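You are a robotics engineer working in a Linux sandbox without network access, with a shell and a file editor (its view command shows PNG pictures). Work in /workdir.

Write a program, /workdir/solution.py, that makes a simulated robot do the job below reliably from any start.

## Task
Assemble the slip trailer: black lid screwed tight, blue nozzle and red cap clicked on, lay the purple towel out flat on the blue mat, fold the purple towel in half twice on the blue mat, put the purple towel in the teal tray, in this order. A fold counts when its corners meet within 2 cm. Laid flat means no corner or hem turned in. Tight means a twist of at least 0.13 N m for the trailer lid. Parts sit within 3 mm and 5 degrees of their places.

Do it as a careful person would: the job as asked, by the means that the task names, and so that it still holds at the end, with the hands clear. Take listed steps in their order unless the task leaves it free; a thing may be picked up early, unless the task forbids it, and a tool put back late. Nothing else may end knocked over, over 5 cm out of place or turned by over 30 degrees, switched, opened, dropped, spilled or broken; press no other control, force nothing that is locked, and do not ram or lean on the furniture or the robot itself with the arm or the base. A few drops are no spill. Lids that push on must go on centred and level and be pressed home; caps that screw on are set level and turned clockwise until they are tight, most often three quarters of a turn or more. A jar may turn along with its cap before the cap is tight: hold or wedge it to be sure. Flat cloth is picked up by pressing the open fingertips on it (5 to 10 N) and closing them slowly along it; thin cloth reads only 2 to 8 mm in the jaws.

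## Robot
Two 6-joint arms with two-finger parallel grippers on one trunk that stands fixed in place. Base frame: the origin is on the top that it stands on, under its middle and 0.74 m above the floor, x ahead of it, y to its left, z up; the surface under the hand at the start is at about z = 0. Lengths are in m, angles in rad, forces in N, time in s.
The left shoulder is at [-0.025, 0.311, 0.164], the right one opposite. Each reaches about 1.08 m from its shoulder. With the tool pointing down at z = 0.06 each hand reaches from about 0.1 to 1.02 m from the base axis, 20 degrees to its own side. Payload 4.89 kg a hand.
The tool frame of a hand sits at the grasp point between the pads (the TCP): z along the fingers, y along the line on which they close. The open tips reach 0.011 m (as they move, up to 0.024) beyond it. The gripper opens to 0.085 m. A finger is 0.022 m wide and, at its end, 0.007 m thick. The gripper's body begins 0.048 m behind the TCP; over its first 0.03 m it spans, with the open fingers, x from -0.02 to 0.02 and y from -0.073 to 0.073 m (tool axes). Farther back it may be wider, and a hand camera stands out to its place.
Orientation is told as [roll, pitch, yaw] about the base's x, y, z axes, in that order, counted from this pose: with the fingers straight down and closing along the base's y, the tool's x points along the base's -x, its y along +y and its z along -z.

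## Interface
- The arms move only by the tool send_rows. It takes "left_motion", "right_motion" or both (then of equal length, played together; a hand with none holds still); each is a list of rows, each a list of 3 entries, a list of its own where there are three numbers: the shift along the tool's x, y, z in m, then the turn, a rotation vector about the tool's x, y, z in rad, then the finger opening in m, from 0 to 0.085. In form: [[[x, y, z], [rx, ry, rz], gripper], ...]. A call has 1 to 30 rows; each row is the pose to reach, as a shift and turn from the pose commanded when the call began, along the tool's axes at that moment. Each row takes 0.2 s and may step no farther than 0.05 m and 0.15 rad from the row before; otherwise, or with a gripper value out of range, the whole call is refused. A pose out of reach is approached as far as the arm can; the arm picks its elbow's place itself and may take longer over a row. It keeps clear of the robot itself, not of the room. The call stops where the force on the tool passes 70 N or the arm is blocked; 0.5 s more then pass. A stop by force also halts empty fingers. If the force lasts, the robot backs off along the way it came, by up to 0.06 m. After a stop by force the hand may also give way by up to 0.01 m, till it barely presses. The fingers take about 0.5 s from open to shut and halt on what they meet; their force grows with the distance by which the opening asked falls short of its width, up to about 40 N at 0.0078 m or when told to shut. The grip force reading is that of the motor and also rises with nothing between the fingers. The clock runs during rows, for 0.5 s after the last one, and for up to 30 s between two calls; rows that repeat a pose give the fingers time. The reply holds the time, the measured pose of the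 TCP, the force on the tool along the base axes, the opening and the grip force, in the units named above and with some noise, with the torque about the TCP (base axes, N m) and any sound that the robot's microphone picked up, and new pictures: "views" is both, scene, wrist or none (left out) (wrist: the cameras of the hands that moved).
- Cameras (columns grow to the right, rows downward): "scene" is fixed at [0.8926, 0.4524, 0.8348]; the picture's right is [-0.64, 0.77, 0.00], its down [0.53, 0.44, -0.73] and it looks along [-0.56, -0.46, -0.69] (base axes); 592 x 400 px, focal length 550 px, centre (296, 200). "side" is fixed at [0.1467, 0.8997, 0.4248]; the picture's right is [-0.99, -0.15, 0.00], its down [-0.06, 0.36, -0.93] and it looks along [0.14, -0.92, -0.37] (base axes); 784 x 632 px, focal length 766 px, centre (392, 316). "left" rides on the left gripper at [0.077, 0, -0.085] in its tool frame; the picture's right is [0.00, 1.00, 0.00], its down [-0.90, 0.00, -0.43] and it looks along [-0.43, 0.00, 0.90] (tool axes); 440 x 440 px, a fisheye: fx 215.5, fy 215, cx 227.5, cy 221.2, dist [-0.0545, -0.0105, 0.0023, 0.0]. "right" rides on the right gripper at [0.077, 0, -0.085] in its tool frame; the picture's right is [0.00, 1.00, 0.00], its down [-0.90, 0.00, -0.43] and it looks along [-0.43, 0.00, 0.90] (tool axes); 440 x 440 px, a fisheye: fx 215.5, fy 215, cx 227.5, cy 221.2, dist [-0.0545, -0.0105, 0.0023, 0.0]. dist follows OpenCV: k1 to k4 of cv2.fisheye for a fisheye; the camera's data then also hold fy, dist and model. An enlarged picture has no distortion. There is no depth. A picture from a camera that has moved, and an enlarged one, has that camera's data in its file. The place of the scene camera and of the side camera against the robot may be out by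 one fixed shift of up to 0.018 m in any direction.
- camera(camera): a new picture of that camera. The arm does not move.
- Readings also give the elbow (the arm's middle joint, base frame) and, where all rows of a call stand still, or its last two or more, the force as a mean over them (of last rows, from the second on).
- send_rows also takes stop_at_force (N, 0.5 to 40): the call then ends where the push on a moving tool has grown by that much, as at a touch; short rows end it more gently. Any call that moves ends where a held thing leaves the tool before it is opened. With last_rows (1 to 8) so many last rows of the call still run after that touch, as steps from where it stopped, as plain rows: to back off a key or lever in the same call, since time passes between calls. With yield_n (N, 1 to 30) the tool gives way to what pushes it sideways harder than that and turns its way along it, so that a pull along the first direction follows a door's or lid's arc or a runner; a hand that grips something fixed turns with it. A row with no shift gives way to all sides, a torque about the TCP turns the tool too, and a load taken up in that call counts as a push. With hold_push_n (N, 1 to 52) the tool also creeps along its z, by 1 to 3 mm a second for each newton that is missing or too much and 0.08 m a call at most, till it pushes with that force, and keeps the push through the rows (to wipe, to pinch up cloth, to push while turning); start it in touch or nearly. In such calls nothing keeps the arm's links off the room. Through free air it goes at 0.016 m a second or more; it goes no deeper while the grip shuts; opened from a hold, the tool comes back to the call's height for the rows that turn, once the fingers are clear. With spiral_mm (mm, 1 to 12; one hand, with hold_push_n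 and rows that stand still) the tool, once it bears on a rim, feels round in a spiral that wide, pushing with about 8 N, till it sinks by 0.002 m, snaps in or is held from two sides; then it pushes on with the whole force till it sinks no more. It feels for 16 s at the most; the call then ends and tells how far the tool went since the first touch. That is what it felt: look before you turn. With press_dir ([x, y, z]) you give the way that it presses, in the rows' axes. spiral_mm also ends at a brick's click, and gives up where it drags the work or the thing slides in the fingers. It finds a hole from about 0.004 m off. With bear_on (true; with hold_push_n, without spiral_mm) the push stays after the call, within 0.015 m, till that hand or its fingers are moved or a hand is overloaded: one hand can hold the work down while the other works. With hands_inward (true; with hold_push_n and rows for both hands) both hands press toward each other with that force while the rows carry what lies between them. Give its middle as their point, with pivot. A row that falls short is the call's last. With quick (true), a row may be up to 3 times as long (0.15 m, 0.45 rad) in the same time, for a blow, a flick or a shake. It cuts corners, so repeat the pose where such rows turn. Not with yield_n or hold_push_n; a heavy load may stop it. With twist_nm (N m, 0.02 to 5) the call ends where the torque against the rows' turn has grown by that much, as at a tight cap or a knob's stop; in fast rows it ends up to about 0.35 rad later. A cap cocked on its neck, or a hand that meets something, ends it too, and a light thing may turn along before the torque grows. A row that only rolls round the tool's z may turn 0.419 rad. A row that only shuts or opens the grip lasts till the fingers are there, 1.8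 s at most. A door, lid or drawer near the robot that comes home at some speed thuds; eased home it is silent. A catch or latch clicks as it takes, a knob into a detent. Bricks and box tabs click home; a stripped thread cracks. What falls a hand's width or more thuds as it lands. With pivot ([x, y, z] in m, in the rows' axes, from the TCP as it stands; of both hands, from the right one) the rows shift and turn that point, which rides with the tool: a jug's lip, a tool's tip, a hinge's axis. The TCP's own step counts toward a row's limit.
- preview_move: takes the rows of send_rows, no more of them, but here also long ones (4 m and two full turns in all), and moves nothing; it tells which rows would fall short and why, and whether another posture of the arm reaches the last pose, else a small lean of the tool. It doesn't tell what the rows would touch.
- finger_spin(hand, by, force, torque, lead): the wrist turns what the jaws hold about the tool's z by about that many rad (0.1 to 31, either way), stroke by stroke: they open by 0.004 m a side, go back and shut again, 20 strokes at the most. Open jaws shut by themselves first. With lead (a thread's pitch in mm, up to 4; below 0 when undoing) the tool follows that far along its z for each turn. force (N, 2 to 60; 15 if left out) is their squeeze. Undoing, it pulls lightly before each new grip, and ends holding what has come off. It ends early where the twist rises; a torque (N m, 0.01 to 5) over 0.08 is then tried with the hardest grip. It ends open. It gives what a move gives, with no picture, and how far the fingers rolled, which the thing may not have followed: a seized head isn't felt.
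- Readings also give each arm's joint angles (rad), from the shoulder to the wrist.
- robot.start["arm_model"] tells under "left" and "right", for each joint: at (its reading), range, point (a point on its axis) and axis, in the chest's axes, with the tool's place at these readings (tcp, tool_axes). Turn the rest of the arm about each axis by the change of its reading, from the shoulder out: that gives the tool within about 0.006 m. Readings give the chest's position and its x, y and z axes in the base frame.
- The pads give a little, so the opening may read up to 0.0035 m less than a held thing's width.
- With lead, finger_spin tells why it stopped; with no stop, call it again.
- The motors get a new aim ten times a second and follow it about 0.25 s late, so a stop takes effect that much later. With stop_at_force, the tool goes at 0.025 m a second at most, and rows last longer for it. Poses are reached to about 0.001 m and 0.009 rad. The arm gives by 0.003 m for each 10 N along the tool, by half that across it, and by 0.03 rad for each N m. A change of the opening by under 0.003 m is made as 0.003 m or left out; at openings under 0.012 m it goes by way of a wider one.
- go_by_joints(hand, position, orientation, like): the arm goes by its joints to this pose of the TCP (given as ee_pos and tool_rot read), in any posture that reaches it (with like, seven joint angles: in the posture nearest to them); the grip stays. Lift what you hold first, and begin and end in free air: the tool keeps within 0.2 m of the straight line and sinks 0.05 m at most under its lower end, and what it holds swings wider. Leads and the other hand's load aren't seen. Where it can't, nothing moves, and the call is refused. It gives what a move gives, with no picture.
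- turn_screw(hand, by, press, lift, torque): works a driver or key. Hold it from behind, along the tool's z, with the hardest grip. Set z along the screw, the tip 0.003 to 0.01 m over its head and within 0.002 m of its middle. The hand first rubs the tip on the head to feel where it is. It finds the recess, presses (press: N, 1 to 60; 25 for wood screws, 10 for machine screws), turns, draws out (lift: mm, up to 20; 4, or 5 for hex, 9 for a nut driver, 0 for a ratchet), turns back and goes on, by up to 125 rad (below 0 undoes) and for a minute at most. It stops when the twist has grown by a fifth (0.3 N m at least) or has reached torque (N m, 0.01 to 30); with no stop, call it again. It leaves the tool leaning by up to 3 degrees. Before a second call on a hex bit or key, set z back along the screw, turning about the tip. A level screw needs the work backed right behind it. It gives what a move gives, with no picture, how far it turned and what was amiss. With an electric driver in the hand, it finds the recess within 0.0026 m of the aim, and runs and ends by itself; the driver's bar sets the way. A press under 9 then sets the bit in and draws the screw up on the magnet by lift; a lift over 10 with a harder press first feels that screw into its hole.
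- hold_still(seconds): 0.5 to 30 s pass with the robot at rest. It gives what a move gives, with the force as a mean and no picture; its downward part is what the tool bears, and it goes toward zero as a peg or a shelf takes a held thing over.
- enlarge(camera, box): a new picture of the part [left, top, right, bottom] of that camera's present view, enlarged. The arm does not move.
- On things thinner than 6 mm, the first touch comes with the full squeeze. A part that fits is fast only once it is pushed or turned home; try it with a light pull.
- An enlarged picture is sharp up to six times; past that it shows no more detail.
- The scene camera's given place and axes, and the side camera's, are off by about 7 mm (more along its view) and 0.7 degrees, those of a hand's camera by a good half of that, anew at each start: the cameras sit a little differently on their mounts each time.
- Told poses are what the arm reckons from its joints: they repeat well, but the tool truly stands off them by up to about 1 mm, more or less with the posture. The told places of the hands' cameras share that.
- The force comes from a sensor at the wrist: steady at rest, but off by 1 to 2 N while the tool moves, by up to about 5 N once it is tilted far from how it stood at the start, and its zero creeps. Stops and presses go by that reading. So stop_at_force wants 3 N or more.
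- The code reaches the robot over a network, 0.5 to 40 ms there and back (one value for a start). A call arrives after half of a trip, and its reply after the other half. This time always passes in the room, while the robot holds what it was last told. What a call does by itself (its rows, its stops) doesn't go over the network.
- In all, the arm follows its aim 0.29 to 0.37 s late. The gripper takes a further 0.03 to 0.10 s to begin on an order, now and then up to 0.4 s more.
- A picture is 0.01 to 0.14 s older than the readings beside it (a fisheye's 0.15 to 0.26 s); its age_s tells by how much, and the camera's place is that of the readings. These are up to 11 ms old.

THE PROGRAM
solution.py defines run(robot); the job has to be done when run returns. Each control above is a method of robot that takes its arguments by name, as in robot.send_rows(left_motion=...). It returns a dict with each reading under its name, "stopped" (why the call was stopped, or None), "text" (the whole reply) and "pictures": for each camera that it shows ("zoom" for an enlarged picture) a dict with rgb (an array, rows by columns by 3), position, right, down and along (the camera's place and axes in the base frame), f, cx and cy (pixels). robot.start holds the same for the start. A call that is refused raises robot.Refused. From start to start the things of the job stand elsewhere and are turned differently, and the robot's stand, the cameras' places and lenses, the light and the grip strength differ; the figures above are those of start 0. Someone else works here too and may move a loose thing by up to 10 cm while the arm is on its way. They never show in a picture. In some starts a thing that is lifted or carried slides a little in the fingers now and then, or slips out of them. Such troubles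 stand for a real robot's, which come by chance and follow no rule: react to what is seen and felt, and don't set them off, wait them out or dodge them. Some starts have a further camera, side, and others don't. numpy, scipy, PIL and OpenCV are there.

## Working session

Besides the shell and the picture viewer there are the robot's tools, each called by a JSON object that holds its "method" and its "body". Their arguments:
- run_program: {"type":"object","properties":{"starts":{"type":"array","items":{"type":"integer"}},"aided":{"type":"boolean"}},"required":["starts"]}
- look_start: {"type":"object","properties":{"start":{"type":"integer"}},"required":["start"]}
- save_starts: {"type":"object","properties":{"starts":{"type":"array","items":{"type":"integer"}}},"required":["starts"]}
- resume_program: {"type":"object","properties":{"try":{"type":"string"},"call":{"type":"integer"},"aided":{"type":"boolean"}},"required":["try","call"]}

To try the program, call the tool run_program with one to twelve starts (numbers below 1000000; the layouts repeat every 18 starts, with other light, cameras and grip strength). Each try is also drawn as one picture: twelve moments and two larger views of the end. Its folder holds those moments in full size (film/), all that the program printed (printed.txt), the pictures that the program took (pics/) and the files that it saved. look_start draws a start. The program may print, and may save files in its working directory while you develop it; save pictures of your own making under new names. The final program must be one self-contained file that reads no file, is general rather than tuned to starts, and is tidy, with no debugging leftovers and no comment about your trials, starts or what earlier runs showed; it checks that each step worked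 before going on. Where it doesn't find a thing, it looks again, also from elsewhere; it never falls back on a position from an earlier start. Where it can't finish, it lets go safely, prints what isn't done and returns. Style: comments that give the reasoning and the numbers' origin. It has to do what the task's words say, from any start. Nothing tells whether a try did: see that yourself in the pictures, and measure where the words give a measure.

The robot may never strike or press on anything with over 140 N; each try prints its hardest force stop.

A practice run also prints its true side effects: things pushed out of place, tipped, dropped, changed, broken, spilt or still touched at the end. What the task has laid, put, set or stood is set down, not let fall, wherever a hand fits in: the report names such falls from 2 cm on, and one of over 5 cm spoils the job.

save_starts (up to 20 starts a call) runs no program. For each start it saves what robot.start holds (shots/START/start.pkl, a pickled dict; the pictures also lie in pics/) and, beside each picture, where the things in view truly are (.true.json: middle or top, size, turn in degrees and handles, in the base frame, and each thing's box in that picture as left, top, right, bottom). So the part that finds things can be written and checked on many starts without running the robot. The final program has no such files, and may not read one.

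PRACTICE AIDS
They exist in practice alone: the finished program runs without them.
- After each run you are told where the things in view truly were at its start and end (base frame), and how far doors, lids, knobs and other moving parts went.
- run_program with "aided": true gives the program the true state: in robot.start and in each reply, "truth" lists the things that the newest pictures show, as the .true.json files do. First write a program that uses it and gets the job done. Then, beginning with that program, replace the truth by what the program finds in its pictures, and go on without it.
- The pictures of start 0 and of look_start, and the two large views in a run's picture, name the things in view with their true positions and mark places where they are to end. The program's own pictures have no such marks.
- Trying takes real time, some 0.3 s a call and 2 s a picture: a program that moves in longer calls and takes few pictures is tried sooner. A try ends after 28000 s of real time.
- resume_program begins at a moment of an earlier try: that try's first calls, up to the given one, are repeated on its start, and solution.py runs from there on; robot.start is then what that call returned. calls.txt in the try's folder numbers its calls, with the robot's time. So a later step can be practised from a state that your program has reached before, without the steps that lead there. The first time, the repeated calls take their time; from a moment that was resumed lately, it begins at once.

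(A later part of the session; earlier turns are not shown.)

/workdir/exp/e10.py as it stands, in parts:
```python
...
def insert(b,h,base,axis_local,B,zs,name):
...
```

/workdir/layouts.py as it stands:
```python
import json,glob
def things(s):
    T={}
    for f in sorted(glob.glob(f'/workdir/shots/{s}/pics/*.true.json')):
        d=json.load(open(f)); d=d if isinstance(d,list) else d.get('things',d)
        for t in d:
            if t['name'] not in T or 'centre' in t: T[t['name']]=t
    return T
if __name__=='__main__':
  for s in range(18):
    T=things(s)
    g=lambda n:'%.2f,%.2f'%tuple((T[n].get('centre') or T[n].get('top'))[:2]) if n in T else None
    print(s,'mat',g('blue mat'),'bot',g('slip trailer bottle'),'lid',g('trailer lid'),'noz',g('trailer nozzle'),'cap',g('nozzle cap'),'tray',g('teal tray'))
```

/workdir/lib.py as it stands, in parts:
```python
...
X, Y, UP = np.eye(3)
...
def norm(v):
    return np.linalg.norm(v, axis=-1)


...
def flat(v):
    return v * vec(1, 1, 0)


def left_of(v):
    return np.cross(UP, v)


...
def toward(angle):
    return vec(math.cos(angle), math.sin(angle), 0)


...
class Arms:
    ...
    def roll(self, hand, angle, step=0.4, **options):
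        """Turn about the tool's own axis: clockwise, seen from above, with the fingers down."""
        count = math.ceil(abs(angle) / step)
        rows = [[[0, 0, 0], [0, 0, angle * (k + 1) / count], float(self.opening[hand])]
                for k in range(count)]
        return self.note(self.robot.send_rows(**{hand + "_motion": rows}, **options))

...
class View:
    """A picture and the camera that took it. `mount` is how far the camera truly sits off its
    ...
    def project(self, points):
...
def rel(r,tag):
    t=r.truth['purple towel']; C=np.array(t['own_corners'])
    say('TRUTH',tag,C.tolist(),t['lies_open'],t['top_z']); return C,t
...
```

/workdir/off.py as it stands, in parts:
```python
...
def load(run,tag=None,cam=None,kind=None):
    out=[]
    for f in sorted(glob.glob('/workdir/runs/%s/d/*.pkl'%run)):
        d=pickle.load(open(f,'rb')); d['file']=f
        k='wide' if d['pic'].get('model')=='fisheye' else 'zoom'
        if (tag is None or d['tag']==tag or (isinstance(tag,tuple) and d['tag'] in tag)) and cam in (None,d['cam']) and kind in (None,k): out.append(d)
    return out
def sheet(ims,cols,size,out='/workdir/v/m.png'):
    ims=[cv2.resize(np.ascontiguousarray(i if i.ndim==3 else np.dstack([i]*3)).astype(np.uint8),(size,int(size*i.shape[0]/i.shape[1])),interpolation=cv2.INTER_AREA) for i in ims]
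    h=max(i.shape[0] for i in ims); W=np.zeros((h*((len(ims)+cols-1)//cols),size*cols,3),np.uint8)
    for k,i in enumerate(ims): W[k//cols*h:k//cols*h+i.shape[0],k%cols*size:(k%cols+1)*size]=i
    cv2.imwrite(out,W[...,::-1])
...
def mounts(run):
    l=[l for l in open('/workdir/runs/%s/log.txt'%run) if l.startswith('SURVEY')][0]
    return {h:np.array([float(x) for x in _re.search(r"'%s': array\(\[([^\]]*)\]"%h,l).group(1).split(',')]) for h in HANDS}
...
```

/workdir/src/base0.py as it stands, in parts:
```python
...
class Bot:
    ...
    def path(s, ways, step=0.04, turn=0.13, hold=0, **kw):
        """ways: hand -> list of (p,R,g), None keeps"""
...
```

```bash
cd /workdir && cat fin/c_views.py fin/e_table.py fin/y_survey.py; cat off.py; cat lg.sh sum.sh
```

```text
# ---------------------------------------------------------------------------------------------
# Pictures
# ---------------------------------------------------------------------------------------------

CAMERA_PLACE = vec(0.077, 0, -0.085)  # in the tool frame, as told
CAMERA_AXES = np.array([[0, 1, 0], [-0.903, 0, -0.43], [-0.43, 0, 0.903]]).T


class View:
    """A picture and the camera that took it. `mount` is how far the camera truly sits off its
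    told place: a shift and a rotation vector along its own axes."""

    def __init__(self, picture, mount=np.zeros(6)):
        self.picture = picture
        self.rgb = picture["rgb"]
        axes = np.array([picture["right"], picture["down"], picture["along"]], float).T
        self.position = picture["position"] + axes @ mount[:3]
        self.axes = axes @ turn(mount[3:])
        self.focal = vec(picture["f"], picture.get("fy", picture["f"]))
        self.middle = vec(picture["cx"], picture["cy"]) - 0.5  # told from the first pixel's edge
        self.bend = picture["dist"] if picture.get("model") == "fisheye" else None

    def colours(self):
        """Red over green and blue over green, as logarithms, and the brightness. The two ratios
        hardly change with light and shadow; the 10 keeps the grain of dark pixels out of them."""
        soft = cv2.GaussianBlur(self.rgb.astype(np.float32), (0, 0), 0.8)
        red, green, blue = np.moveaxis(np.log(soft + 10), 2, 0)
        return red - green, blue - green, soft.max(axis=2)

    def ground(self):
        """For each pixel, the place on the table that lies behind it."""
        rows, columns = np.indices(self.rgb.shape[:2])
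        return self.on_level(np.stack([columns, rows], -1))

    def project(self, points):
        local = (points - self.position) @ self.axes
        if self.bend is None:
            return self.middle + self.focal * local[..., :2] / np.maximum(local[..., 2:], 1e-6)
        radius = norm(local[..., :2]) + 1e-12
        angle = np.arctan2(radius, local[..., 2])
        bent = angle * (1 + sum(k * angle ** (2 * n + 2) for n, k in enumerate(self.bend)))
        return self.middle + self.focal * local[..., :2] * (bent / radius)[..., None]

    def on_level(self, pixels, height=0.0):
        """Where the rays through these pixels meet a level plane."""
        plane = (np.asarray(pixels, float) - self.middle) / self.focal
        if self.bend is not None:
            plane = cv2.fisheye.undistortPoints(
                plane.reshape(-1, 1, 2), np.eye(3), np.asarray(self.bend, float)).reshape(plane.shape)
        rays = np.concatenate([plane, np.ones_like(plane[..., :1])], -1) @ self.axes.T
        reach = (height - self.position[2]) / np.minimum(rays[..., 2:], -1e-3)
        return self.position + reach * rays


def grown(mask, pixels):
    return cv2.dilate(mask.astype(np.uint8), np.ones((2 * pixels + 1,) * 2, np.uint8)) > 0


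def cleaned(mask, pixels=1):
    """The mask without what is thinner than 2 * pixels + 1."""
    return grown(~grown(~mask, pixels), pixels)


def crossings(score, near):
    """The places within the mask `near` where `score` passes zero, to a fraction of a pixel."""
    found = []
    for image, mask, order in ((score, near, [1, 0]), (score.T, near.T, [0, 1])):
        rows, columns = np.nonzero((image[:-1] * image[1:] < 0) & mask[:-1] & mask[1:])
        before, after = image[rows, columns], image[rows + 1, columns]
        found.append(np.column_stack([rows + before / (before - after), columns])[:, order])
    return np.concatenate(found)


def sample(image, pixels):
    """The image's values at these places."""
    columns, rows = np.moveaxis(np.round(pixels).astype(int), -1, 0)
    return image[rows.clip(0, image.shape[0] - 1), columns.clip(0, image.shape[1] - 1)]


def thinned(points, count):
    return points[:: max(1, len(points) // count)]


def patches(mask, smallest=12):
    """The outer contours of the mask's patches, the largest first."""
    contours, _ = cv2.findContours(mask.astype(np.uint8), cv2.RETR_EXTERNAL, cv2.CHAIN_APPROX_NONE)
    contours = [c[:, 0] for c in contours if cv2.contourArea(c) >= smallest]
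    return sorted(contours, key=cv2.contourArea, reverse=True)


# The two colour ratios of the things, as the hand cameras show them (red, blue):
#   table (0.1, -0.35)   mat (-0.35, 0.27)   towel (0.35, 0.5)   tray (-1.2, 0)
#   nozzle (-0.9, 0.55)   cap (1.4, -0.35)   bottle (0, -0.12)
# The limits below lie about halfway between a thing and what may be next to it.

def is_table(view):
    red, blue, light = view.colours
    return (blue < -0.2) & (abs(red - 0.1) < 0.2) & (light > 50)


def is_mat(view):
    red, blue, light = view.colours
    return (red < -0.12) & (blue > 0.12) & (blue > -0.35 * red) & (light > 50)


def is_tray(view):
    red, blue, light = view.colours
    return (red < -0.35) & (abs(blue) < -0.25 * red) & (blue < 0.2) & (light > 30)


def is_towel(view):
    red, blue, light = view.colours
    return (red > 0.03) & (blue > 0.18) & (blue > 0.75 * red) & (light > 30)


def mat_rim(view):
    """Pixels where the mat borders on the bare table."""
    red, blue, _ = view.colours
    mat, table = cleaned(is_mat(view), 2), cleaned(is_table(view), 2)
    if not mat.any() or not table.any():
        return np.zeros((0, 2))
    tint = blue - red
    halfway = (np.median(tint[mat]) + np.median(tint[table])) / 2
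    return thinned(crossings(tint - halfway, grown(mat, 3) & grown(table, 3)), 300)


def forgiving(misses, scale):
    """Misses for a least-squares fit in which those far above `scale` count for little."""
    return np.sign(misses) * scale * np.sqrt(np.log1p((misses / scale) ** 2))


def calibrate(views, mat):
    """The mount of a hand camera, and the mat, that best explain the mat's edges in all views.

    The camera sits some 4 mm and 0.4 degrees off its told place, more than the lid's thread
    forgives. That error turns with the hand and the mat does not, which tells the two apart."""
    rims = [mat_rim(view) for view in views]
    start = np.concatenate([np.zeros(6), mat, [0]])
    # How far off each may be: the mount, the mat, and the pixels by which blur moves an edge.
    spread = vec(0.004, 0.004, 0.006, 0.007, 0.007, 0.007, 0.02, 0.02, 0.05, 0.02, 0.02, 0.5)

    def misses(values):
        parts = []
        for view, rim in zip(views, rims):
            view = View(view.picture, values[:6])
            points = view.on_level(rim)
            pixel = norm(points - view.position) ** 2 / view.position[2] / view.focal[0]
            parts.append(Rectangle(*values[6:11]).outside(points) / pixel + values[11])
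        return np.concatenate(parts)

    values = start
    for scale in (8.0, 2.0, 0.6):
        values = least_squares(lambda v: np.append(forgiving(misses(v), scale), (v - start) / spread),
                               values, x_scale=spread).x
    return values[:6], Rectangle(*values[6:11]), np.median(abs(misses(values)))


class Eyes:
    """The two hand cameras. The fixed ones are too far away, and the arms hide much from them."""

    def __init__(self, arms):
        self.arms = arms
        self.mount = {hand: np.zeros(6) for hand in HANDS}

    def wide(self, hand):
        self.arms.wait()  # a picture is up to 0.26 s older than the pose that comes with it
        return View(self.arms.robot.camera(camera=hand)["pictures"][hand], self.mount[hand])

    def close(self, hand, point, radius, wait=True):
        """An enlarged picture of what lies within `radius` of `point`."""
        if wait:
            self.arms.wait()
        pose = self.arms.pose(hand)
        right, below, along = (pose.R @ CAMERA_AXES).T
        lens = dict(self.arms.robot.start["pictures"][hand]) if "pictures" in self.arms.robot.start and hand in self.arms.robot.start["pictures"] else dict(rgb=np.zeros((440,440,3)),f=215.5,fy=215,cx=227.5,cy=221.2,dist=[-0.0545,-0.0105,0.0023,0],model='fisheye')
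        lens.update(position=pose.p + pose.R @ CAMERA_PLACE, right=right, down=below, along=along)
        view = View(lens, self.mount[hand])
        size = view.rgb.shape[0]
        half = np.clip(view.focal[0] * math.atan(radius / norm(point - view.position)), 25, 110)
        u, v = np.clip(view.project(point), half, size - half)
        box = [int(round(edge)) for edge in (u - half, v - half, u + half, v + half)]
        reply = self.arms.robot.enlarge(camera=hand, box=box)
        return View(reply["pictures"]["zoom"], self.mount[hand])


# ---------------------------------------------------------------------------------------------
# What stands on the table, and how much room it leaves the hand
# ---------------------------------------------------------------------------------------------

PARKED = {LEFT: Pose(vec(0.38, 0.55, 0.35), down()), RIGHT: Pose(vec(0.45, -0.5, 0.33), down())}
ROBOT_FEET = vec([0.02, 0, 0.05], [0.06, -0.42, 0.08], [0.06, 0.42, 0.08])  # x, y, radius
TRAY_HEIGHT, TRAY_FLOOR, HEAP_HEIGHT = 0.04, 0.004, 0.075


def hand_balls(gap):
    """Balls (x, y, z, radius) in the tool frame that cover fingers, links, body and camera.
    The first four are the fingertips."""
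    tip, half = fingertip(gap), gap / 2
    balls = [(x, side * (half + 0.0035), tip - 0.004, 0.005) for x in (-0.007, 0.007) for side in (-1, 1)]
    for side in (-1, 1):
        balls += [(0, side * (half + 0.005), tip - 0.02, 0.011),
                  (0, side * (half + 0.014), tip - 0.042, 0.015),
                  (0, side * (0.047 + 0.12 * gap), -0.065, 0.019)]
    balls += [(0, 0, z, 0.038) for z in (-0.11, -0.15, -0.19)]
    return np.array(balls + [(0, 0, -0.065, 0.022), (*CAMERA_PLACE, 0.024)])


class Table:
    """The things seen so far, and the ways of the right hand among them."""

    def __init__(self, arms, eyes):
        self.arms, self.eyes = arms, eyes
        self.mat = self.tray = None
        self.heap = np.zeros((0, 3))  # points on the towel's outline
        self.parts = {}  # shape -> Part, for those that stand or lie on the table
        self.trailer_top = BOTTLE.length

    def holds(self, point):
        """Whether a point is in the working area: the mat, and the table to its right."""
        return (0 < point[0] < self.mat.corner(1, 0)[0] + 0.1
                and -0.72 < point[1] < self.mat.corner(0, 1)[1] + 0.02
                and (norm(ROBOT_FEET[:, :2] - point[:2]) > ROBOT_FEET[:, 2] + 0.02).all())

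    def floor_at(self, point):
        return TRAY_FLOOR if self.tray and self.tray.outside(point) < 0 else 0.0

    def obstacles(self, without=None):
        """Upright cylinders (x, y, radius, top). Two huge ones stand for the crowded bench
        beyond the mat and for the laundry to its left."""
        far = 50.0
        found = [(x, y, radius, 0.1 if y else 1.0) for x, y, radius in ROBOT_FEET]
        found += [(self.mat.corner(1, 0)[0] + 0.1 + far, 0, far, 0.2),
                  (0.4, self.mat.corner(0, 1)[1] + 0.03 + far, far, 0.12)]
        found += [(x, y, 0.02, HEAP_HEIGHT) for x, y, _ in self.heap]
        if self.tray:
            found += [(*self.tray.corner(*side)[:2], 0.004, TRAY_HEIGHT)
                      for s in np.linspace(-1, 1, 30) for side in ((s, 1), (s, -1), (1, s), (-1, s))]
        for shape, part in self.parts.items():
            if shape is without:
                continue
            x, y, z = part.centre
            if shape is BOTTLE:
                found += [(x, y, 0.027, 0.066), (x, y, 0.018, 0.088), (x, y, 0.009, self.trailer_top)]
            else:
                found += [(x, y, max(shape.radius, shape.length / 2), z + shape.length / 2)]
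        return np.array(found)

    @staticmethod
    def room(pose, gap, obstacles, hand=RIGHT):
        """The least distance of a hand and its wrist from anything; below zero if the pose
        collides, or if the arm would be folded, stretched or twisted to near its limits."""
        joints = arm_joints(hand, pose)
        if (joints is None or not 0.45 < joints[2] < 2.72 or math.sin(joints[4]) < 0.45
                or abs(joints[5]) > ROLL_RANGE):
            return -1.0
        balls = hand_balls(gap)
        middles = np.vstack([pose.p + balls[:, :3] @ pose.R.T, arm_shape(hand, joints)[1]])
        radii = np.append(balls[:, 3], [0.065] * 3)
        beside = norm(middles[:, None, :2] - obstacles[:, :2]) - obstacles[:, 2]
        above = middles[:, None, 2] - obstacles[:, 3]
        nearest = np.hypot(np.maximum(beside, 0), np.maximum(above, 0)).min(axis=1)
        # The table cannot have been moved, so only the wrist keeps its distance from it.
        return min((nearest - radii).min(), (middles[-3:, 2] - radii[-3:]).min(),
                   (middles[4:, 2] - radii[4:]).min() + 0.02)

    def go(self, poses, gap=None, without=None, deeper=0.0):
        """Take the right hand to the first of these poses that it can get to, and return that.

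        It goes as low as is safe, so that a part which slips out of the fingers falls little."""
        obstacles = self.obstacles(without)
        for goal in itertools.islice(poses, 12):
            heights = []
            for height in (0.07, 0.12, 0.16, 0.2, 0.28):
                way = round_the_base(RIGHT, at_least(self.arms.pose(RIGHT), height), at_least(goal, height))
                if all(self.room(way(s), gap or 0.04, obstacles) > 0.02 for s in np.linspace(0, 1, 25)):
                    heights.append(height)
            for height in sorted({*heights[:1], *heights[-1:]}) or [0.28]:
                if self.arms.reaches(RIGHT, goal, height, deeper):
                    self.arms.travel(RIGHT, goal, gap, height)
                    return goal
        raise OutOfReach("the right hand finds no way there")

    def joint_travel(self, pose):
        now, then = arm_joints(RIGHT, self.arms.pose(RIGHT)), arm_joints(RIGHT, pose)
        return 0.0 if now is None else abs(then - now).max()

    def look_down(self, point, height=0.14, yaws=None, slant=0.0, gap=None):
        """Bring the right camera above `point`, or `slant` short of it, or as near as it can go."""
        outward, obstacles = unit(flat(point - SHOULDER)), self.obstacles()
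        place = CAMERA_PLACE + CAMERA_AXES @ self.eyes.mount[RIGHT][:3]
        options = []
        for yaw, aside, lift in itertools.product(yaws or np.radians(np.arange(0, 360, 20)),
                                                  (0, 0.04, 0.08, 0.12), (0, 0.05)):
            camera = flat(point) - slant * toward(yaw) + aside * outward
            pose = Pose(camera - flat(down(yaw) @ place) + (height + lift) * UP, down(yaw))
            if self.room(pose, gap or self.arms.opening[RIGHT], obstacles) > 0.012:
                options.append((60 * aside + 10 * lift + 0.3 * self.joint_travel(pose), pose))
        return self.go(best_first(options), gap)

    # -- finding things --

    def find_mat(self, hand):
        """Look at the table from high up, from another place each time, till the mat is seen."""
        for x, y in ((0.47, 0.1), (0.55, 0.2), (0.4, 0.0)):
            self.arms.travel(hand, Pose(vec(x, y, 0.36), down()), OPEN)
            view = self.eyes.wide(hand)
            for pixels in patches(cleaned(is_mat(view), 2), 5000)[:1]:
                box = Rectangle.around(view.on_level(pixels))
                if 0.3 < box.width and box.length < 0.8:
                    if abs(box.yaw) > math.pi / 4:  # its first side is to be the one along x
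                        box = Rectangle(box.x, box.y, box.yaw % math.pi - math.pi / 2, box.width, box.length)
                    self.mat = box
                    return view
        raise Trouble("the blue mat is not to be seen")

    def calibrate(self, hand, views):
        mount, mat, miss = calibrate(views, self.mat)
        if miss > 0.5:
            raise Trouble(f"the {hand} camera's views of the mat do not agree")
        self.eyes.mount[hand], self.mat = mount, mat

    def note_tray(self, view):
        for pixels in patches(cleaned(is_tray(view), 1), 2000):
            box = Rectangle.around(view.on_level(cv2.convexHull(pixels)[:, 0], TRAY_HEIGHT))
            if self.holds(box.centre) and 0.18 < box.width and box.length < 0.34:
                self.tray = box
                return True
        return False

    def note_heap(self, view):
        for pixels in patches(cleaned(is_towel(view), 1), 1000):
            points = view.on_level(thinned(pixels, 30), 0.02)
            if self.holds(points.mean(axis=0)):
                self.heap = np.vstack([points, (points + points.mean(axis=0)) / 2])
                return

    def sightings(self, view, shape):
        """Where this view shows something of the shape's colour and size."""
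        boxes = [box for _, box in outlines(view, shape, self.mat, shape.length / 3 if shape is not BOTTLE else 0.045)]
        bottle = self.parts.get(BOTTLE) if shape is not BOTTLE else None
        return [box.centre for box in boxes if self.holds(box.centre)
                and not (bottle and bottle.outside(view, view.project(box.centre + shape.length / 3 * UP)[None])[0] < 0)]

    def note_things(self, view):
        """Bring the places of the tray and the loose parts up to date from a wide view."""
        self.note_tray(view)
        for shape in list(self.parts):
            places = self.sightings(view, shape)
            if len(places) == 1 and norm(places[0] - flat(self.parts[shape].centre)) > 0.015:
                self.parts[shape] = shape.standing(*places[0][:2])

    def search_views(self):
        """Views that between them cover the working area, the strip beside the mat first."""
        side = self.mat.corner(0, -1)[1]
        for x, y, yaw in ((0.42, side - 0.08, 0.0), (0.55, side - 0.12, 1.3), (0.36, side, -1.3),
                          (0.5, self.mat.y, 0.0), (0.5, -0.55, 0.0), (0.3, self.mat.y, 1.3)):
            try:
                self.go([Pose(vec(x, y, 0.3), down(yaw))], OPEN if self.arms.gap(RIGHT) < 0.005 else None)
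            except OutOfReach:
                continue
            yield self.eyes.wide(RIGHT)

    def places(self, shape):
        """Where a part may be: where it was last seen, then wherever a search turns it up."""
        if shape in self.parts:
            yield flat(self.parts[shape].centre)
        for view in self.search_views():
            self.note_things(view)
            yield from self.sightings(view, shape)


def best_first(options):
    return [pose for _, pose in sorted(options, key=lambda option: option[0])]


def survey(table):
    """Find the mat, calibrate both cameras on its edges, and note what stands where."""
    arms, eyes = table.arms, table.eyes
    arms.travel(RIGHT, PARKED[RIGHT], OPEN)
    views = [table.find_mat(LEFT)]
    for along, across, height, yaw in ((0.4, -0.4, 0.25, 1.5), (0.1, 0.3, 0.15, 1.5), (0.5, -0.3, 0.17, -1.5)):
        arms.travel(LEFT, Pose(table.mat.corner(along, across) + height * UP, down(yaw)), height=0.15)
        views.append(eyes.wide(LEFT))
    table.calibrate(LEFT, views)
    overview = View(views[0].picture, eyes.mount[LEFT])
    table.note_heap(overview)
    arms.travel(LEFT, PARKED[LEFT])

    # The right hand does the fine work, so it also sees one corner from close by, from three sides.
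    corner = table.mat.corner(1, -1)
    ahead = heading(corner - SHOULDER)
    views = []
    for yaw in (ahead + 2.0, ahead, ahead - 2.0):
        arms.travel(RIGHT, Pose(corner + 0.06 * toward(yaw) + 0.15 * UP, down(yaw)), height=0.15)
        views += [eyes.wide(RIGHT), eyes.close(RIGHT, corner, 0.08, wait=False)]
    high = list(itertools.islice(table.search_views(), 1))
    table.calibrate(RIGHT, views + high)
    for view in (overview, View(high[0].picture, eyes.mount[RIGHT])):
        table.note_tray(view)
        for shape in (BOTTLE, LID, NOZZLE, CAP):
            for place in table.sightings(view, shape)[:1]:
                table.parts[shape] = shape.standing(*place[:2])


# offline helpers
import sys,glob,pickle
sys.path.insert(0,'/workdir')
from lib import *
def load(run,tag=None,cam=None,kind=None):
    out=[]
    for f in sorted(glob.glob('/workdir/runs/%s/d/*.pkl'%run)):
        d=pickle.load(open(f,'rb')); d['file']=f
        k='wide' if d['pic'].get('model')=='fisheye' else 'zoom'
        if (tag is None or d['tag']==tag or (isinstance(tag,tuple) and d['tag'] in tag)) and cam in (None,d['cam']) and kind in (None,k): out.append(d)
    return out
def sheet(ims,cols,size,out='/workdir/v/m.png'):
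    ims=[cv2.resize(np.ascontiguousarray(i if i.ndim==3 else np.dstack([i]*3)).astype(np.uint8),(size,int(size*i.shape[0]/i.shape[1])),interpolation=cv2.INTER_AREA) for i in ims]
    h=max(i.shape[0] for i in ims); W=np.zeros((h*((len(ims)+cols-1)//cols),size*cols,3),np.uint8)
    for k,i in enumerate(ims): W[k//cols*h:k//cols*h+i.shape[0],k%cols*size:(k%cols+1)*size]=i
    cv2.imwrite(out,W[...,::-1])
RUNS=['040_start%d'%s for s in (0,4,6,15,19,21,29,32)]
from layouts import things
def world(s):
    class R: start=pickle.load(open('/workdir/shots/%d/start.pkl'%s,'rb'))
    tr=things(s); g=lambda n: vec(*(tr[n].get('centre') or tr[n]['top']))
    T=Table(Arms(R),None); m=g('blue mat') if 'blue mat' in tr else g('purple towel')+vec(.12,-.047,0)
    T.mat=Rectangle(m[0],m[1],0,.48,.55); T.tray=Rectangle(*g('teal tray')[:2],math.radians(tr['teal tray']['yaw']),.29,.23)
    return T,g
import re as _re
def mounts(run):
    l=[l for l in open('/workdir/runs/%s/log.txt'%run) if l.startswith('SURVEY')][0]
    return {h:np.array([float(x) for x in _re.search(r"'%s': array\(\[([^\]]*)\]"%h,l).group(1).split(',')]) for h in HANDS}
def pic(run,n): return pickle.load(open('/workdir/runs/%s/d/%03d.pkl'%(run,n),'rb'))
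def view(run,n):
    d=pic(run,n); return View(d['pic'],mounts(run)[d['cam']])
#!/bin/bash
# lg.sh RUN FROM TO : compact log lines for calls FROM..TO
awk -v a=$2 -v b=$3 '{ if ($1 ~ /^[0-9]+$/) n=$1; if (n>=a && n<=b && $2!="preview") print }' /workdir/runs/$1/log.txt | sed -e 's/; the commanded pose.*//' -e 's/stopped in row/row/' -e 's/(right hand): //' -e "s/'//g" -e 's/, /,/g' -e 's/0\./\./g' | cut -c1-${4:-190}
#!/bin/bash
# sum.sh RUN : grips of every start of a batch
for d in /workdir/runs/$1_start*; do echo -n "${d##*start}: "; grep -h -E "PINCH|LIFTED|DRAGF" $d/log.txt | sed -e 's/np.float64//g' | tr '\n' '|' | sed -E 's/(\.[0-9]{4})[0-9]+/\1/g; s/PINCH//g; s/[][ ]//g; s/([(,])0\./\1./g'; echo; done
```

```bash
cd /workdir && cat > an_f1.py <<'E'
import sys,re,glob,ast,numpy as np
np.set_printoptions(precision=0,suppress=True,linewidth=200)
run=sys.argv[1]
for d in sorted(glob.glob(f'/workdir/runs/{run}_start*'),key=lambda s:int(s.split('start')[-1])):
    L=open(d+'/log.txt').read().split('\n')
    def truth(tag):
        l=[l for l in L if l.startswith('TRUTH '+tag+' ')]
        if not l: return None,None
        l=l[0]; return np.array(ast.literal_eval(l[l.index('[['):l.index(']]')+2])),L.index(l)
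    F,i=truth('flat'); G,j=truth('f1')
    if F is None or G is None: continue
    o=[l for l in L[:i] if l.startswith('OUTLINE')][-1]; O=np.array(ast.literal_eval(o[o.index('[['):o.index(']]')+2]))
    # order truth like the outline
    idx=[np.argmin(np.linalg.norm(F[:,:2]-c[:2],axis=1)) for c in O]; T=F[idx]
    pl=[l for l in L[i:j] if l.startswith('PINCH')][0]; k=L.index(pl,i)
    pos={}
    for l in L[i:k]:
        m=re.match(r'\d+ ([lr]) t [\d.]+ (\[[^\]]*\])',l)
        if m: pos[m.group(1)]=np.array(ast.literal_eval(m.group(2)))
    near,far=T[:2].mean(0),T[2:].mean(0); al=(far-near)[:2]; al/=np.linalg.norm(al); ac=np.array([-al[1],al[0]])
    e=lambda p,q:1e3*np.array([(p-q)[:2]@al,(p-q)[:2]@ac])
    print(d.split('start')[-1].rjust(2),idx,'L',e(pos['l'],near),'R',e(pos['r'],far),'sides',1e3*np.linalg.norm(np.roll(T,-1,0)-T,axis=1),'skew',1e3*np.array([(T[1]-T[0])[:2]@al,(T[2]-T[3])[:2]@al]),
      'F1 far',1e3*(G[2]-G[3])[:2],'near',1e3*(G[1]-G[0])[:2],re.findall(r'\(([\d.]+), ([\d.]+)\)',pl.replace('np.float64','')))
E
python3 an_f1.py 059; ./lg.sh 059_start2 84 107
```

```text
 0 [np.int64(0), np.int64(1), np.int64(2), np.int64(3)] L [ 7. -2.] R [-20.  -2.] sides [397. 268. 388. 271.] skew [19. 16.] F1 far [-8. 34.] near [-9. -3.] [('0.0041', '39.2'), ('0.0041', '40.2')]
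 1 [np.int64(0), np.int64(1), np.int64(2), np.int64(3)] L [9. 0.] R [-19.  -1.] sides [397. 268. 388. 273.] skew [18. 13.] F1 far [ 4. 11.] near [4. 7.] [('0.0044', '25.7'), ('0.0044', '25.4')]
 2 [np.int64(0), np.int64(1), np.int64(2), np.int64(3)] L [5. 0.] R [-23.  -5.] sides [395. 264. 382. 272.] skew [24. 17.] F1 far [-5. 28.] near [-5.  2.] [('0.0043', '27.6'), ('0.0043', '39.5')]
 3 [np.int64(0), np.int64(1), np.int64(2), np.int64(3)] L [ 5. -2.] R [-21.  -3.] sides [396. 267. 386. 273.] skew [22. 16.] F1 far [2. 9.] near [4. 0.] [('0.0048', '24.6'), ('0.0044', '25.6')]
 4 [np.int64(0), np.int64(1), np.int64(2), np.int64(3)] L [ 9. -2.] R [-20.  -4.] sides [397. 266. 384. 272.] skew [20. 14.] F1 far [6. 8.] near [7. 5.] [('0.0046', '34.1'), ('0.0046', '33.7')]
 7 [np.int64(0), np.int64(1), np.int64(2), np.int64(3)] L [11. -2.] R [-19.  -3.] sides [397. 267. 386. 272.] skew [20. 15.] F1 far [8. 2.] near [8. 3.] [('0.0043', '27.2'), ('0.0043', '26.8')]
 9 [np.int64(0), np.int64(1), np.int64(2), np.int64(3)] L [ 8. -2.] R [-21.  -3.] sides [397. 268. 388. 274.] skew [19. 14.] F1 far [ 2. 14.] near [3. 2.] [('0.0043', '26.5'), ('0.004', '27.1')]
10 [np.int64(0), np.int64(1), np.int64(2), np.int64(3)] L [ 7. -1.] R [-20.  -2.] sides [397. 265. 385. 272.] skew [18. 11.] F1 far [11.  1.] near [10.  5.] [('0.0043', '32.4'), ('0.0043', '32.3')]
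11 [np.int64(0), np.int64(1), np.int64(2), np.int64(3)] L [ 8. -1.] R [-25.  -1.] sides [396. 272. 385. 272.] skew [14. 15.] F1 far [ 9. -6.] near [10. -6.] [('0.0044', '34.5'), ('0.0044', '34.8')]
12 [np.int64(0), np.int64(1), np.int64(2), np.int64(3)] L [ 8. -2.] R [-19.  -1.] sides [396. 266. 382. 272.] skew [15.  9.] F1 far [-2.  9.] near [ 1. -5.] [('0.0045', '29.6'), ('0.0045', '30.7')]
13 [np.int64(0), np.int64(1), np.int64(2), np.int64(3)] L [ 8. -0.] R [-21.  -2.] sides [396. 268. 388. 274.] skew [20. 15.] F1 far [ 3. 14.] near [3. 8.] [('0.0044', '24.8'), ('0.0044', '24.3')]
15 [np.int64(0), np.int64(1), np.int64(2), np.int64(3)] L [ 7. -1.] R [-20.   0.] sides [397. 262. 383. 273.] skew [19.  8.] F1 far [ 9. -3.] near [10. -1.] [('0.0045', '26.9'), ('0.0045', '27.1')]
84 enlarge {camera: left,box: [108,180,162,233]} flat
ANGLES [92. 91. 71. 95.] [.0146 .0053 .0061 .0047]
OUTLINE [[.3581,-.0829,.0],[.3522,.3079,.0],[.6152,.32,.0],[.6307,-.0641,.0]] [.3909 .2632 .3844 .2733] [.0146 .0053 .0061 .0047] .1039
TRUTH flat [[.37,-.085,.003],[.361,.31,.012],[.625,.326,.01],[.64,-.056,.008]] .97 .015
85 l t 15.8 [.3684,.1139,.1998] [.0,.0,.056] F [.4,-.1,.6] T [.03,.06,.01] gap .04 .1 
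86 l t 151.8 [.3697,.1129,.1174] [.002,.002,.056] F [.4,-.3,.7] T [.04,.06,.02] gap .04 .0 
87 r t 157.3 [.6096,.1263,.1991] [-.005,.007,.052] F [.2,-.9,-.5] T [.13,.02,-.03] gap .04 .1 
88 r t 158.3 [.609,.1277,.1174] [.0,.002,.061] F [-.1,-1.6,-.1] T [.23,-.01,-.02] gap .04 .0 
89 l t 16.1 [.3694,.1135,.0378] [.0,.0,.056] F [.2,-.1,.9] T [.02,.03,.01] gap .04 .0 
89 r t 16.1 [.6093,.1271,.0384] [.002,.002,.061] F [.3,-.6,-.1] T [.08,.07,.0] gap .04 .0 
90 l t 161.7 [.3692,.1133,.0266] [.0,.0,.056] F [.0,.1,2.8] T [.01,.06,.0] gap .04 .4 {stop_at_force: 3.0}
    >> ["row 6 (left hand): the force on the tool changed by as much as was asked
91 r t 163.3 [.6091,.1272,.0277] [.002,.002,.061] F [-.5,-.4,1.4] T [.09,-.05,-.04] gap .0403 .4 {stop_at_force: 3.0}
    >> ["row 5 the force on the tool changed by as much as was asked
92 l t 165.7 [.3701,.1132,.0271] [-.004,-.002,.056] F [.7,.9,9.1] T [.02,-.01,-.01] gap .0043 27.5 {hold_push_n: 10}
93 r t 169.3 [.6101,.1284,.0284] [.002,-.003,.063] F [.3,.5,9.4] T [.12,.03,-.04] gap .0043 39.5 {hold_push_n: 10}
PINCH [(.0043,27.6),(.0043,39.5)]
94 l t 171.5 [.3694,.1128,.2313] [-.003,.002,.056] F [.3,-.3,.2] T [.01,.01,-.03] gap .0043 27.2 
94 r t 171.5 [.61,.1269,.2294] [-.002,.0,.061] F [-.4,-.3,-.9] T [.06,-.03,-.07] gap .004 39.8 
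95 l t 173.5 [.2688,.2241,.2253] [.003,.0,.002] F [.7,-.3,.4] T [.02,.07,.02] gap .0043 27.3 
95 r t 173.5 [.5083,.2253,.2255] [.003,.0,.0] F [-.3,-1.1,-.7] T [.18,-.01,.05] gap .004 39.8 
96 l t 176.1 [.2686,.2066,.2182] [.804,-.007,-.003] F [-1.4,1.3,-1.1] T [-.12,-.15,-.16] gap .0043 26.5 
96 r t 176.1 [.5084,.2081,.2177] [.803,.002,-.005] F [1.8,-2.0,-1.1] T [.25,.23,.11] gap .0031 4.0 
97 l t 182.3 [.2691,-.0356,.0359] [.009,.005,.005] F [.4,.5,1.5] T [.13,.06,.01] gap .0043 26.2 
97 r t 182.3 [.5099,-.0344,.0363] [.009,-.002,.007] F [.7,.3,1.6] T [.17,.08,.0] gap .0031 39.6 
98 l t 183.5 [.2689,-.0354,.0357] [.0,.006,.005] F [.5,-.3,.4] T [.05,.09,.0] gap .0403 .1 
98 r t 183.5 [.5099,-.0342,.0351] [.0,-.002,.007] F [.3,-.8,-.3] T [.06,.04,-.02] gap .0403 .1 
99 l t 185.1 [.2686,-.036,.1856] [-.002,.006,.005] F [.6,-.2,.3] T [.03,.09,.0] gap .0403 .1 
99 r t 185.1 [.5098,-.0358,.1852] [.0,-.002,.007] F [.1,.0,-.4] T [-.01,.03,-.05] gap .0403 .0 
100 r t 185.9 [.5096,-.0352,.2002] [.0,-.002,.007] F [.3,.3,-.3] T [-.05,.08,-.03] gap .0403 .1 
101 r t 189.9 [.4495,-.4998,.3284] [.0,-.002,.007] F [.5,-.3,-.7] T [.04,.12,-.04] gap .0853 .0 
102 l t 19.8 [.2683,-.0357,.1997] [-.002,.006,.005] F [.4,-.7,-.2] T [.1,.06,.0] gap .0403 .2 
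103 l t 193.0 [.4657,.0943,.2458] [-.002,.007,.005] F [.0,-.5,.3] T [.06,.0,.01] gap .0853 .0 
105 camera {camera: left} f1
OUTLINE [[.2552,-.0508,.0],[.251,.1491,.0],[.5302,.1585,.0],[.5259,-.041,.0]] [.2    .2793 .1996 .2709] [.0006 .0046 .0096 .0049] .0547
TRUTH f1 [[.259,.143,.003],[.254,.145,.018],[.528,.154,.004],[.533,.126,.003]] .51 .019
106 l t 198.2 [.2911,.0737,.2] [.0,.004,-1.569] F [.8,-.5,.4] T [.08,.12,.01] gap .0853 .1 
107 l t 199.0 [.2911,.0738,.1748] [-.001,.005,-1.569] F [.9,.0,1.0] T [.01,.12,.01] gap .0853 .0 
```

```bash
cd /workdir && cat > /tmp/s1.py <<'E'
import sys; sys.path.insert(0,'/workdir')
from off import *
def rect(v,c,half,px=1000,h=0.006,yaw=0):
    n=int(2*half*px); a=(np.arange(n)-n/2)/px
    P=c+h*UP+(-a[:,None,None])*toward(yaw)+(-a[None,:,None])*left_of(toward(yaw))
    uv=v.project(P).astype(np.float32)
    return cv2.remap(v.rgb,uv[...,0],uv[...,1],cv2.INTER_CUBIC)
ims=[]
for s in (0,1,2,3,4,7,9,10,11,12,13,15):
    run='059_start%d'%s; d=load(run,'f1',kind='wide')[-1]; v=View(d['pic'],mounts(run)[d['cam']])
    C=np.array(d['truth']['purple towel']['own_corners']); c=flat(C.mean(0))-0.09*Y
    im=rect(v,c,0.17).copy()
    for k,p in enumerate(C):
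        cv2.circle(im,(int(170-(p-c)[1]*1000),int(170-(p-c)[0]*1000)),2,(255,255,0) if k in(0,3) else (0,255,0),-1)
    cv2.putText(im,str(s),(5,20),0,.6,(255,255,255),2); ims.append(im)
sheet(ims,4,380)
E
python3 /tmp/s1.py; for s in 0 1 3 9 12 13 7 10 11; do echo $s; grep -A5 PINCH runs/059_start$s/log.txt | grep -E "^[0-9]+ [lr]" | awk '1' | grep -E "\[0\.[78]|\[1\.[012]|\[0\.99" | sed -e 's/0\./\./g' | cut -c1-150; done
```

```text
0
96 l t 181.8 [.266, .2062, .2142] [1.003, .0, -.004] F [-1.1, -3.5, -1.0] T [.21, -.13, -.18] gap .0041 39.9 
1
57 l t 108.8 [.33, .345, .0356] [-.002, -.007, 1.567] F [.7, .2, 1.3] T [-.04, .05, -.04] gap .0036 25.5 
97 l t 18.2 [.2162, .2042, .2133] [1.0, -.005, -.005] F [-.8, .2, -.9] T [.02, -.08, -.11] gap .0044 25.5 
123 r t 231.6 [.4423, -.016, .0494] [.895, .003, 1.58] F [-.5, -.8, -.2] T [.15, -.14, -.26] gap .0077 24.8 
124 r t 232.6 [.4421, -.016, .0552] [.895, .003, 1.578] F [.2, -1.4, -.3] T [.11, .05, -.22] gap .0296 .0 
3
47 r t 9.2 [.4196, -.0339, .2504] [-.002, .002, -1.573] F [.8, -.1, .2] T [-.01, .12, .0] gap .0404 .0 
57 l t 109.8 [.3507, .3466, .0349] [.002, .0, 1.571] F [.8, -.7, .6] T [.07, -.01, -.03] gap .0036 25.3 
69 r t 13.8 [.2956, -.0389, .3366] [-.005, -.009, -1.567] F [.8, .3, .0] T [.0, .13, .05] gap .004 24.9 
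96 l t 18.0 [.2661, .2259, .2243] [-.002, .001, .002] F [.8, -.6, -.9] T [.05, .09, .02] gap .0044 24.5 
97 l t 183.1 [.2667, .2057, .2141] [1.002, .002, .0] F [.7, -2.7, -1.8] T [.3, -.03, .09] gap .0044 24.9 
123 r t 235.0 [.4985, -.0173, .0491] [.888, .002, 1.581] F [-.4, 1.9, -.3] T [-.02, -.17, .03] gap .0085 24.3 
9
96 l t 193.4 [.2642, .2051, .2093] [1.201, -.002, -.002] F [.4, -.7, -1.0] T [.03, -.04, .12] gap .0043 26.6 
122 r t 248.0 [.4995, -.0111, .0491] [.895, .002, 1.594] F [-1.6, -.3, 3.6] T [.09, -.6, .0] gap .0072 15.2 
123 r t 249.2 [.4992, -.0112, .0551] [.895, .002, 1.594] F [-1.2, -.3, 3.3] T [.05, -.45, .01] gap .03 .1 
12
116 l t 201.8 [.2187, .1522, .2091] [1.202, -.004, -.003] F [-1.9, .3, -1.4] T [.11, -.16, -.35] gap .0045 3.2 
172 r t 31.1 [.3469, -.4241, .3412] [-.4, -.005, -1.597] F [1.1, -.5, -.7] T [.11, .11, .16] gap .0131 23.3 
13
44 l t 84.1 [.4002, -.1247, .4699] [.001, -.005, 1.571] F [.8, -.1, -.3] T [.02, .13, -.07] gap .0037 24.5 
96 l t 185.3 [.2174, .1117, .217] [.801, .005, .0] F [2.1, -1.4, 1.3] T [-.12, .27, .24] gap .0044 24.3 
121 r t 236.5 [.4432, -.1122, .0479] [.892, -.001, 1.574] F [-1.1, 1.5, -1.5] T [.02, -.1, .11] gap .008 21.1 
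122 r t 237.6 [.4435, -.1122, .054] [.897, .002, 1.581] F [-.9, .9, -2.6] T [.0, .15, .15] gap .0299 .0 
7
56 l t 109.4 [.3489, .2955, .035] [-.001, -.003, 1.572] F [.7, .3, 1.5] T [-.06, -.03, -.03] gap .0036 26.9 
95 l t 178.6 [.2656, .1767, .2255] [.0, .002, .0] F [.7, -.4, -.4] T [.04, .07, .02] gap .0043 26.3 
95 r t 178.6 [.5052, .1763, .2243] [.004, .0, .005] F [.8, -.1, -.4] T [-.06, .12, .06] gap .0043 27.1 
96 l t 182.3 [.2654, .1537, .2094] [1.203, .0, .005] F [-1.5, 1.7, -2.5] T [.12, -.08, -.11] gap .0043 26.6 
150 r t 285.1 [.4667, -.0584, .1793] [-.398, .0, -.051] F [1.2, -1.3, -.9] T [.22, .12, -.08] gap .0139 21.5 
151 r t 287.0 [.4672, -.0578, .3407] [-.405, .0, -.049] F [.7, -2.1, -1.7] T [.26, .05, -.06] gap .0139 21.7 
10
97 l t 179.0 [.2163, .1118, .2179] [.807, -.003, -.005] F [-.2, -.9, -1.2] T [.02, -.1, -.01] gap .004 32.3 
11
45 l t 81.6 [.4198, -.0267, .4705] [.002, -.007, 1.566] F [.8, .6, -.1] T [-.07, .11, -.09] gap .0037 34.7 
47 r t 9.6 [.42, -.0365, .2501] [.0, -.004, -1.571] F [.7, -.1, -.2] T [.02, .09, -.01] gap .0401 .1 
56 r t 106.2 [.5899, -.0895, .235] [.001, -.007, -1.574] F [.7, .0, .5] T [.05, .08, -.07] gap .0037 34.8 
57 l t 109.9 [.351, .3432, .0356] [.003, -.004, 1.568] F [.8, .6, 1.0] T [-.11, .04, -.06] gap .0037 34.8 
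69 l t 13.5 [.3078, .3089, .3395] [.0, -.002, .789] F [.7, .5, -.1] T [-.12, .1, .09] gap .0037 35.1 
96 l t 179.6 [.3717, .112, .2314] [.004, .002, .061] F [1.1, 1.1, -1.0] T [-.23, .15, -.02] gap .0044 34.6 
97 l t 181.5 [.2678, .2233, .2251] [.005, .003, .002] F [.8, .1, -.4] T [-.07, .1, .06] gap .0044 35.1 
98 l t 185.2 [.2676, .2004, .2096] [1.201, -.004, .001] F [1.7, 2.1, -1.6] T [-.1, .17, .25] gap .0041 34.8 
124 l t 239.1 [.4919, .1206, .0479] [-.895, -.004, -1.552] F [1.1, -2.7, -.2] T [.0, .1, -.09] gap .0065 29.6 
124 r t 239.1 [.4889, -.0278, .0493] [.899, -.009, 1.577] F [.4, -1.3, -2.3] T [.27, .15, -.31] gap .0082 29.5 
125 r t 24.2 [.4885, -.0286, .0553] [.899, -.009, 1.577] F [.3, -2.9, -2.8] T [.26, .33, -.31] gap .0299 .2 
```

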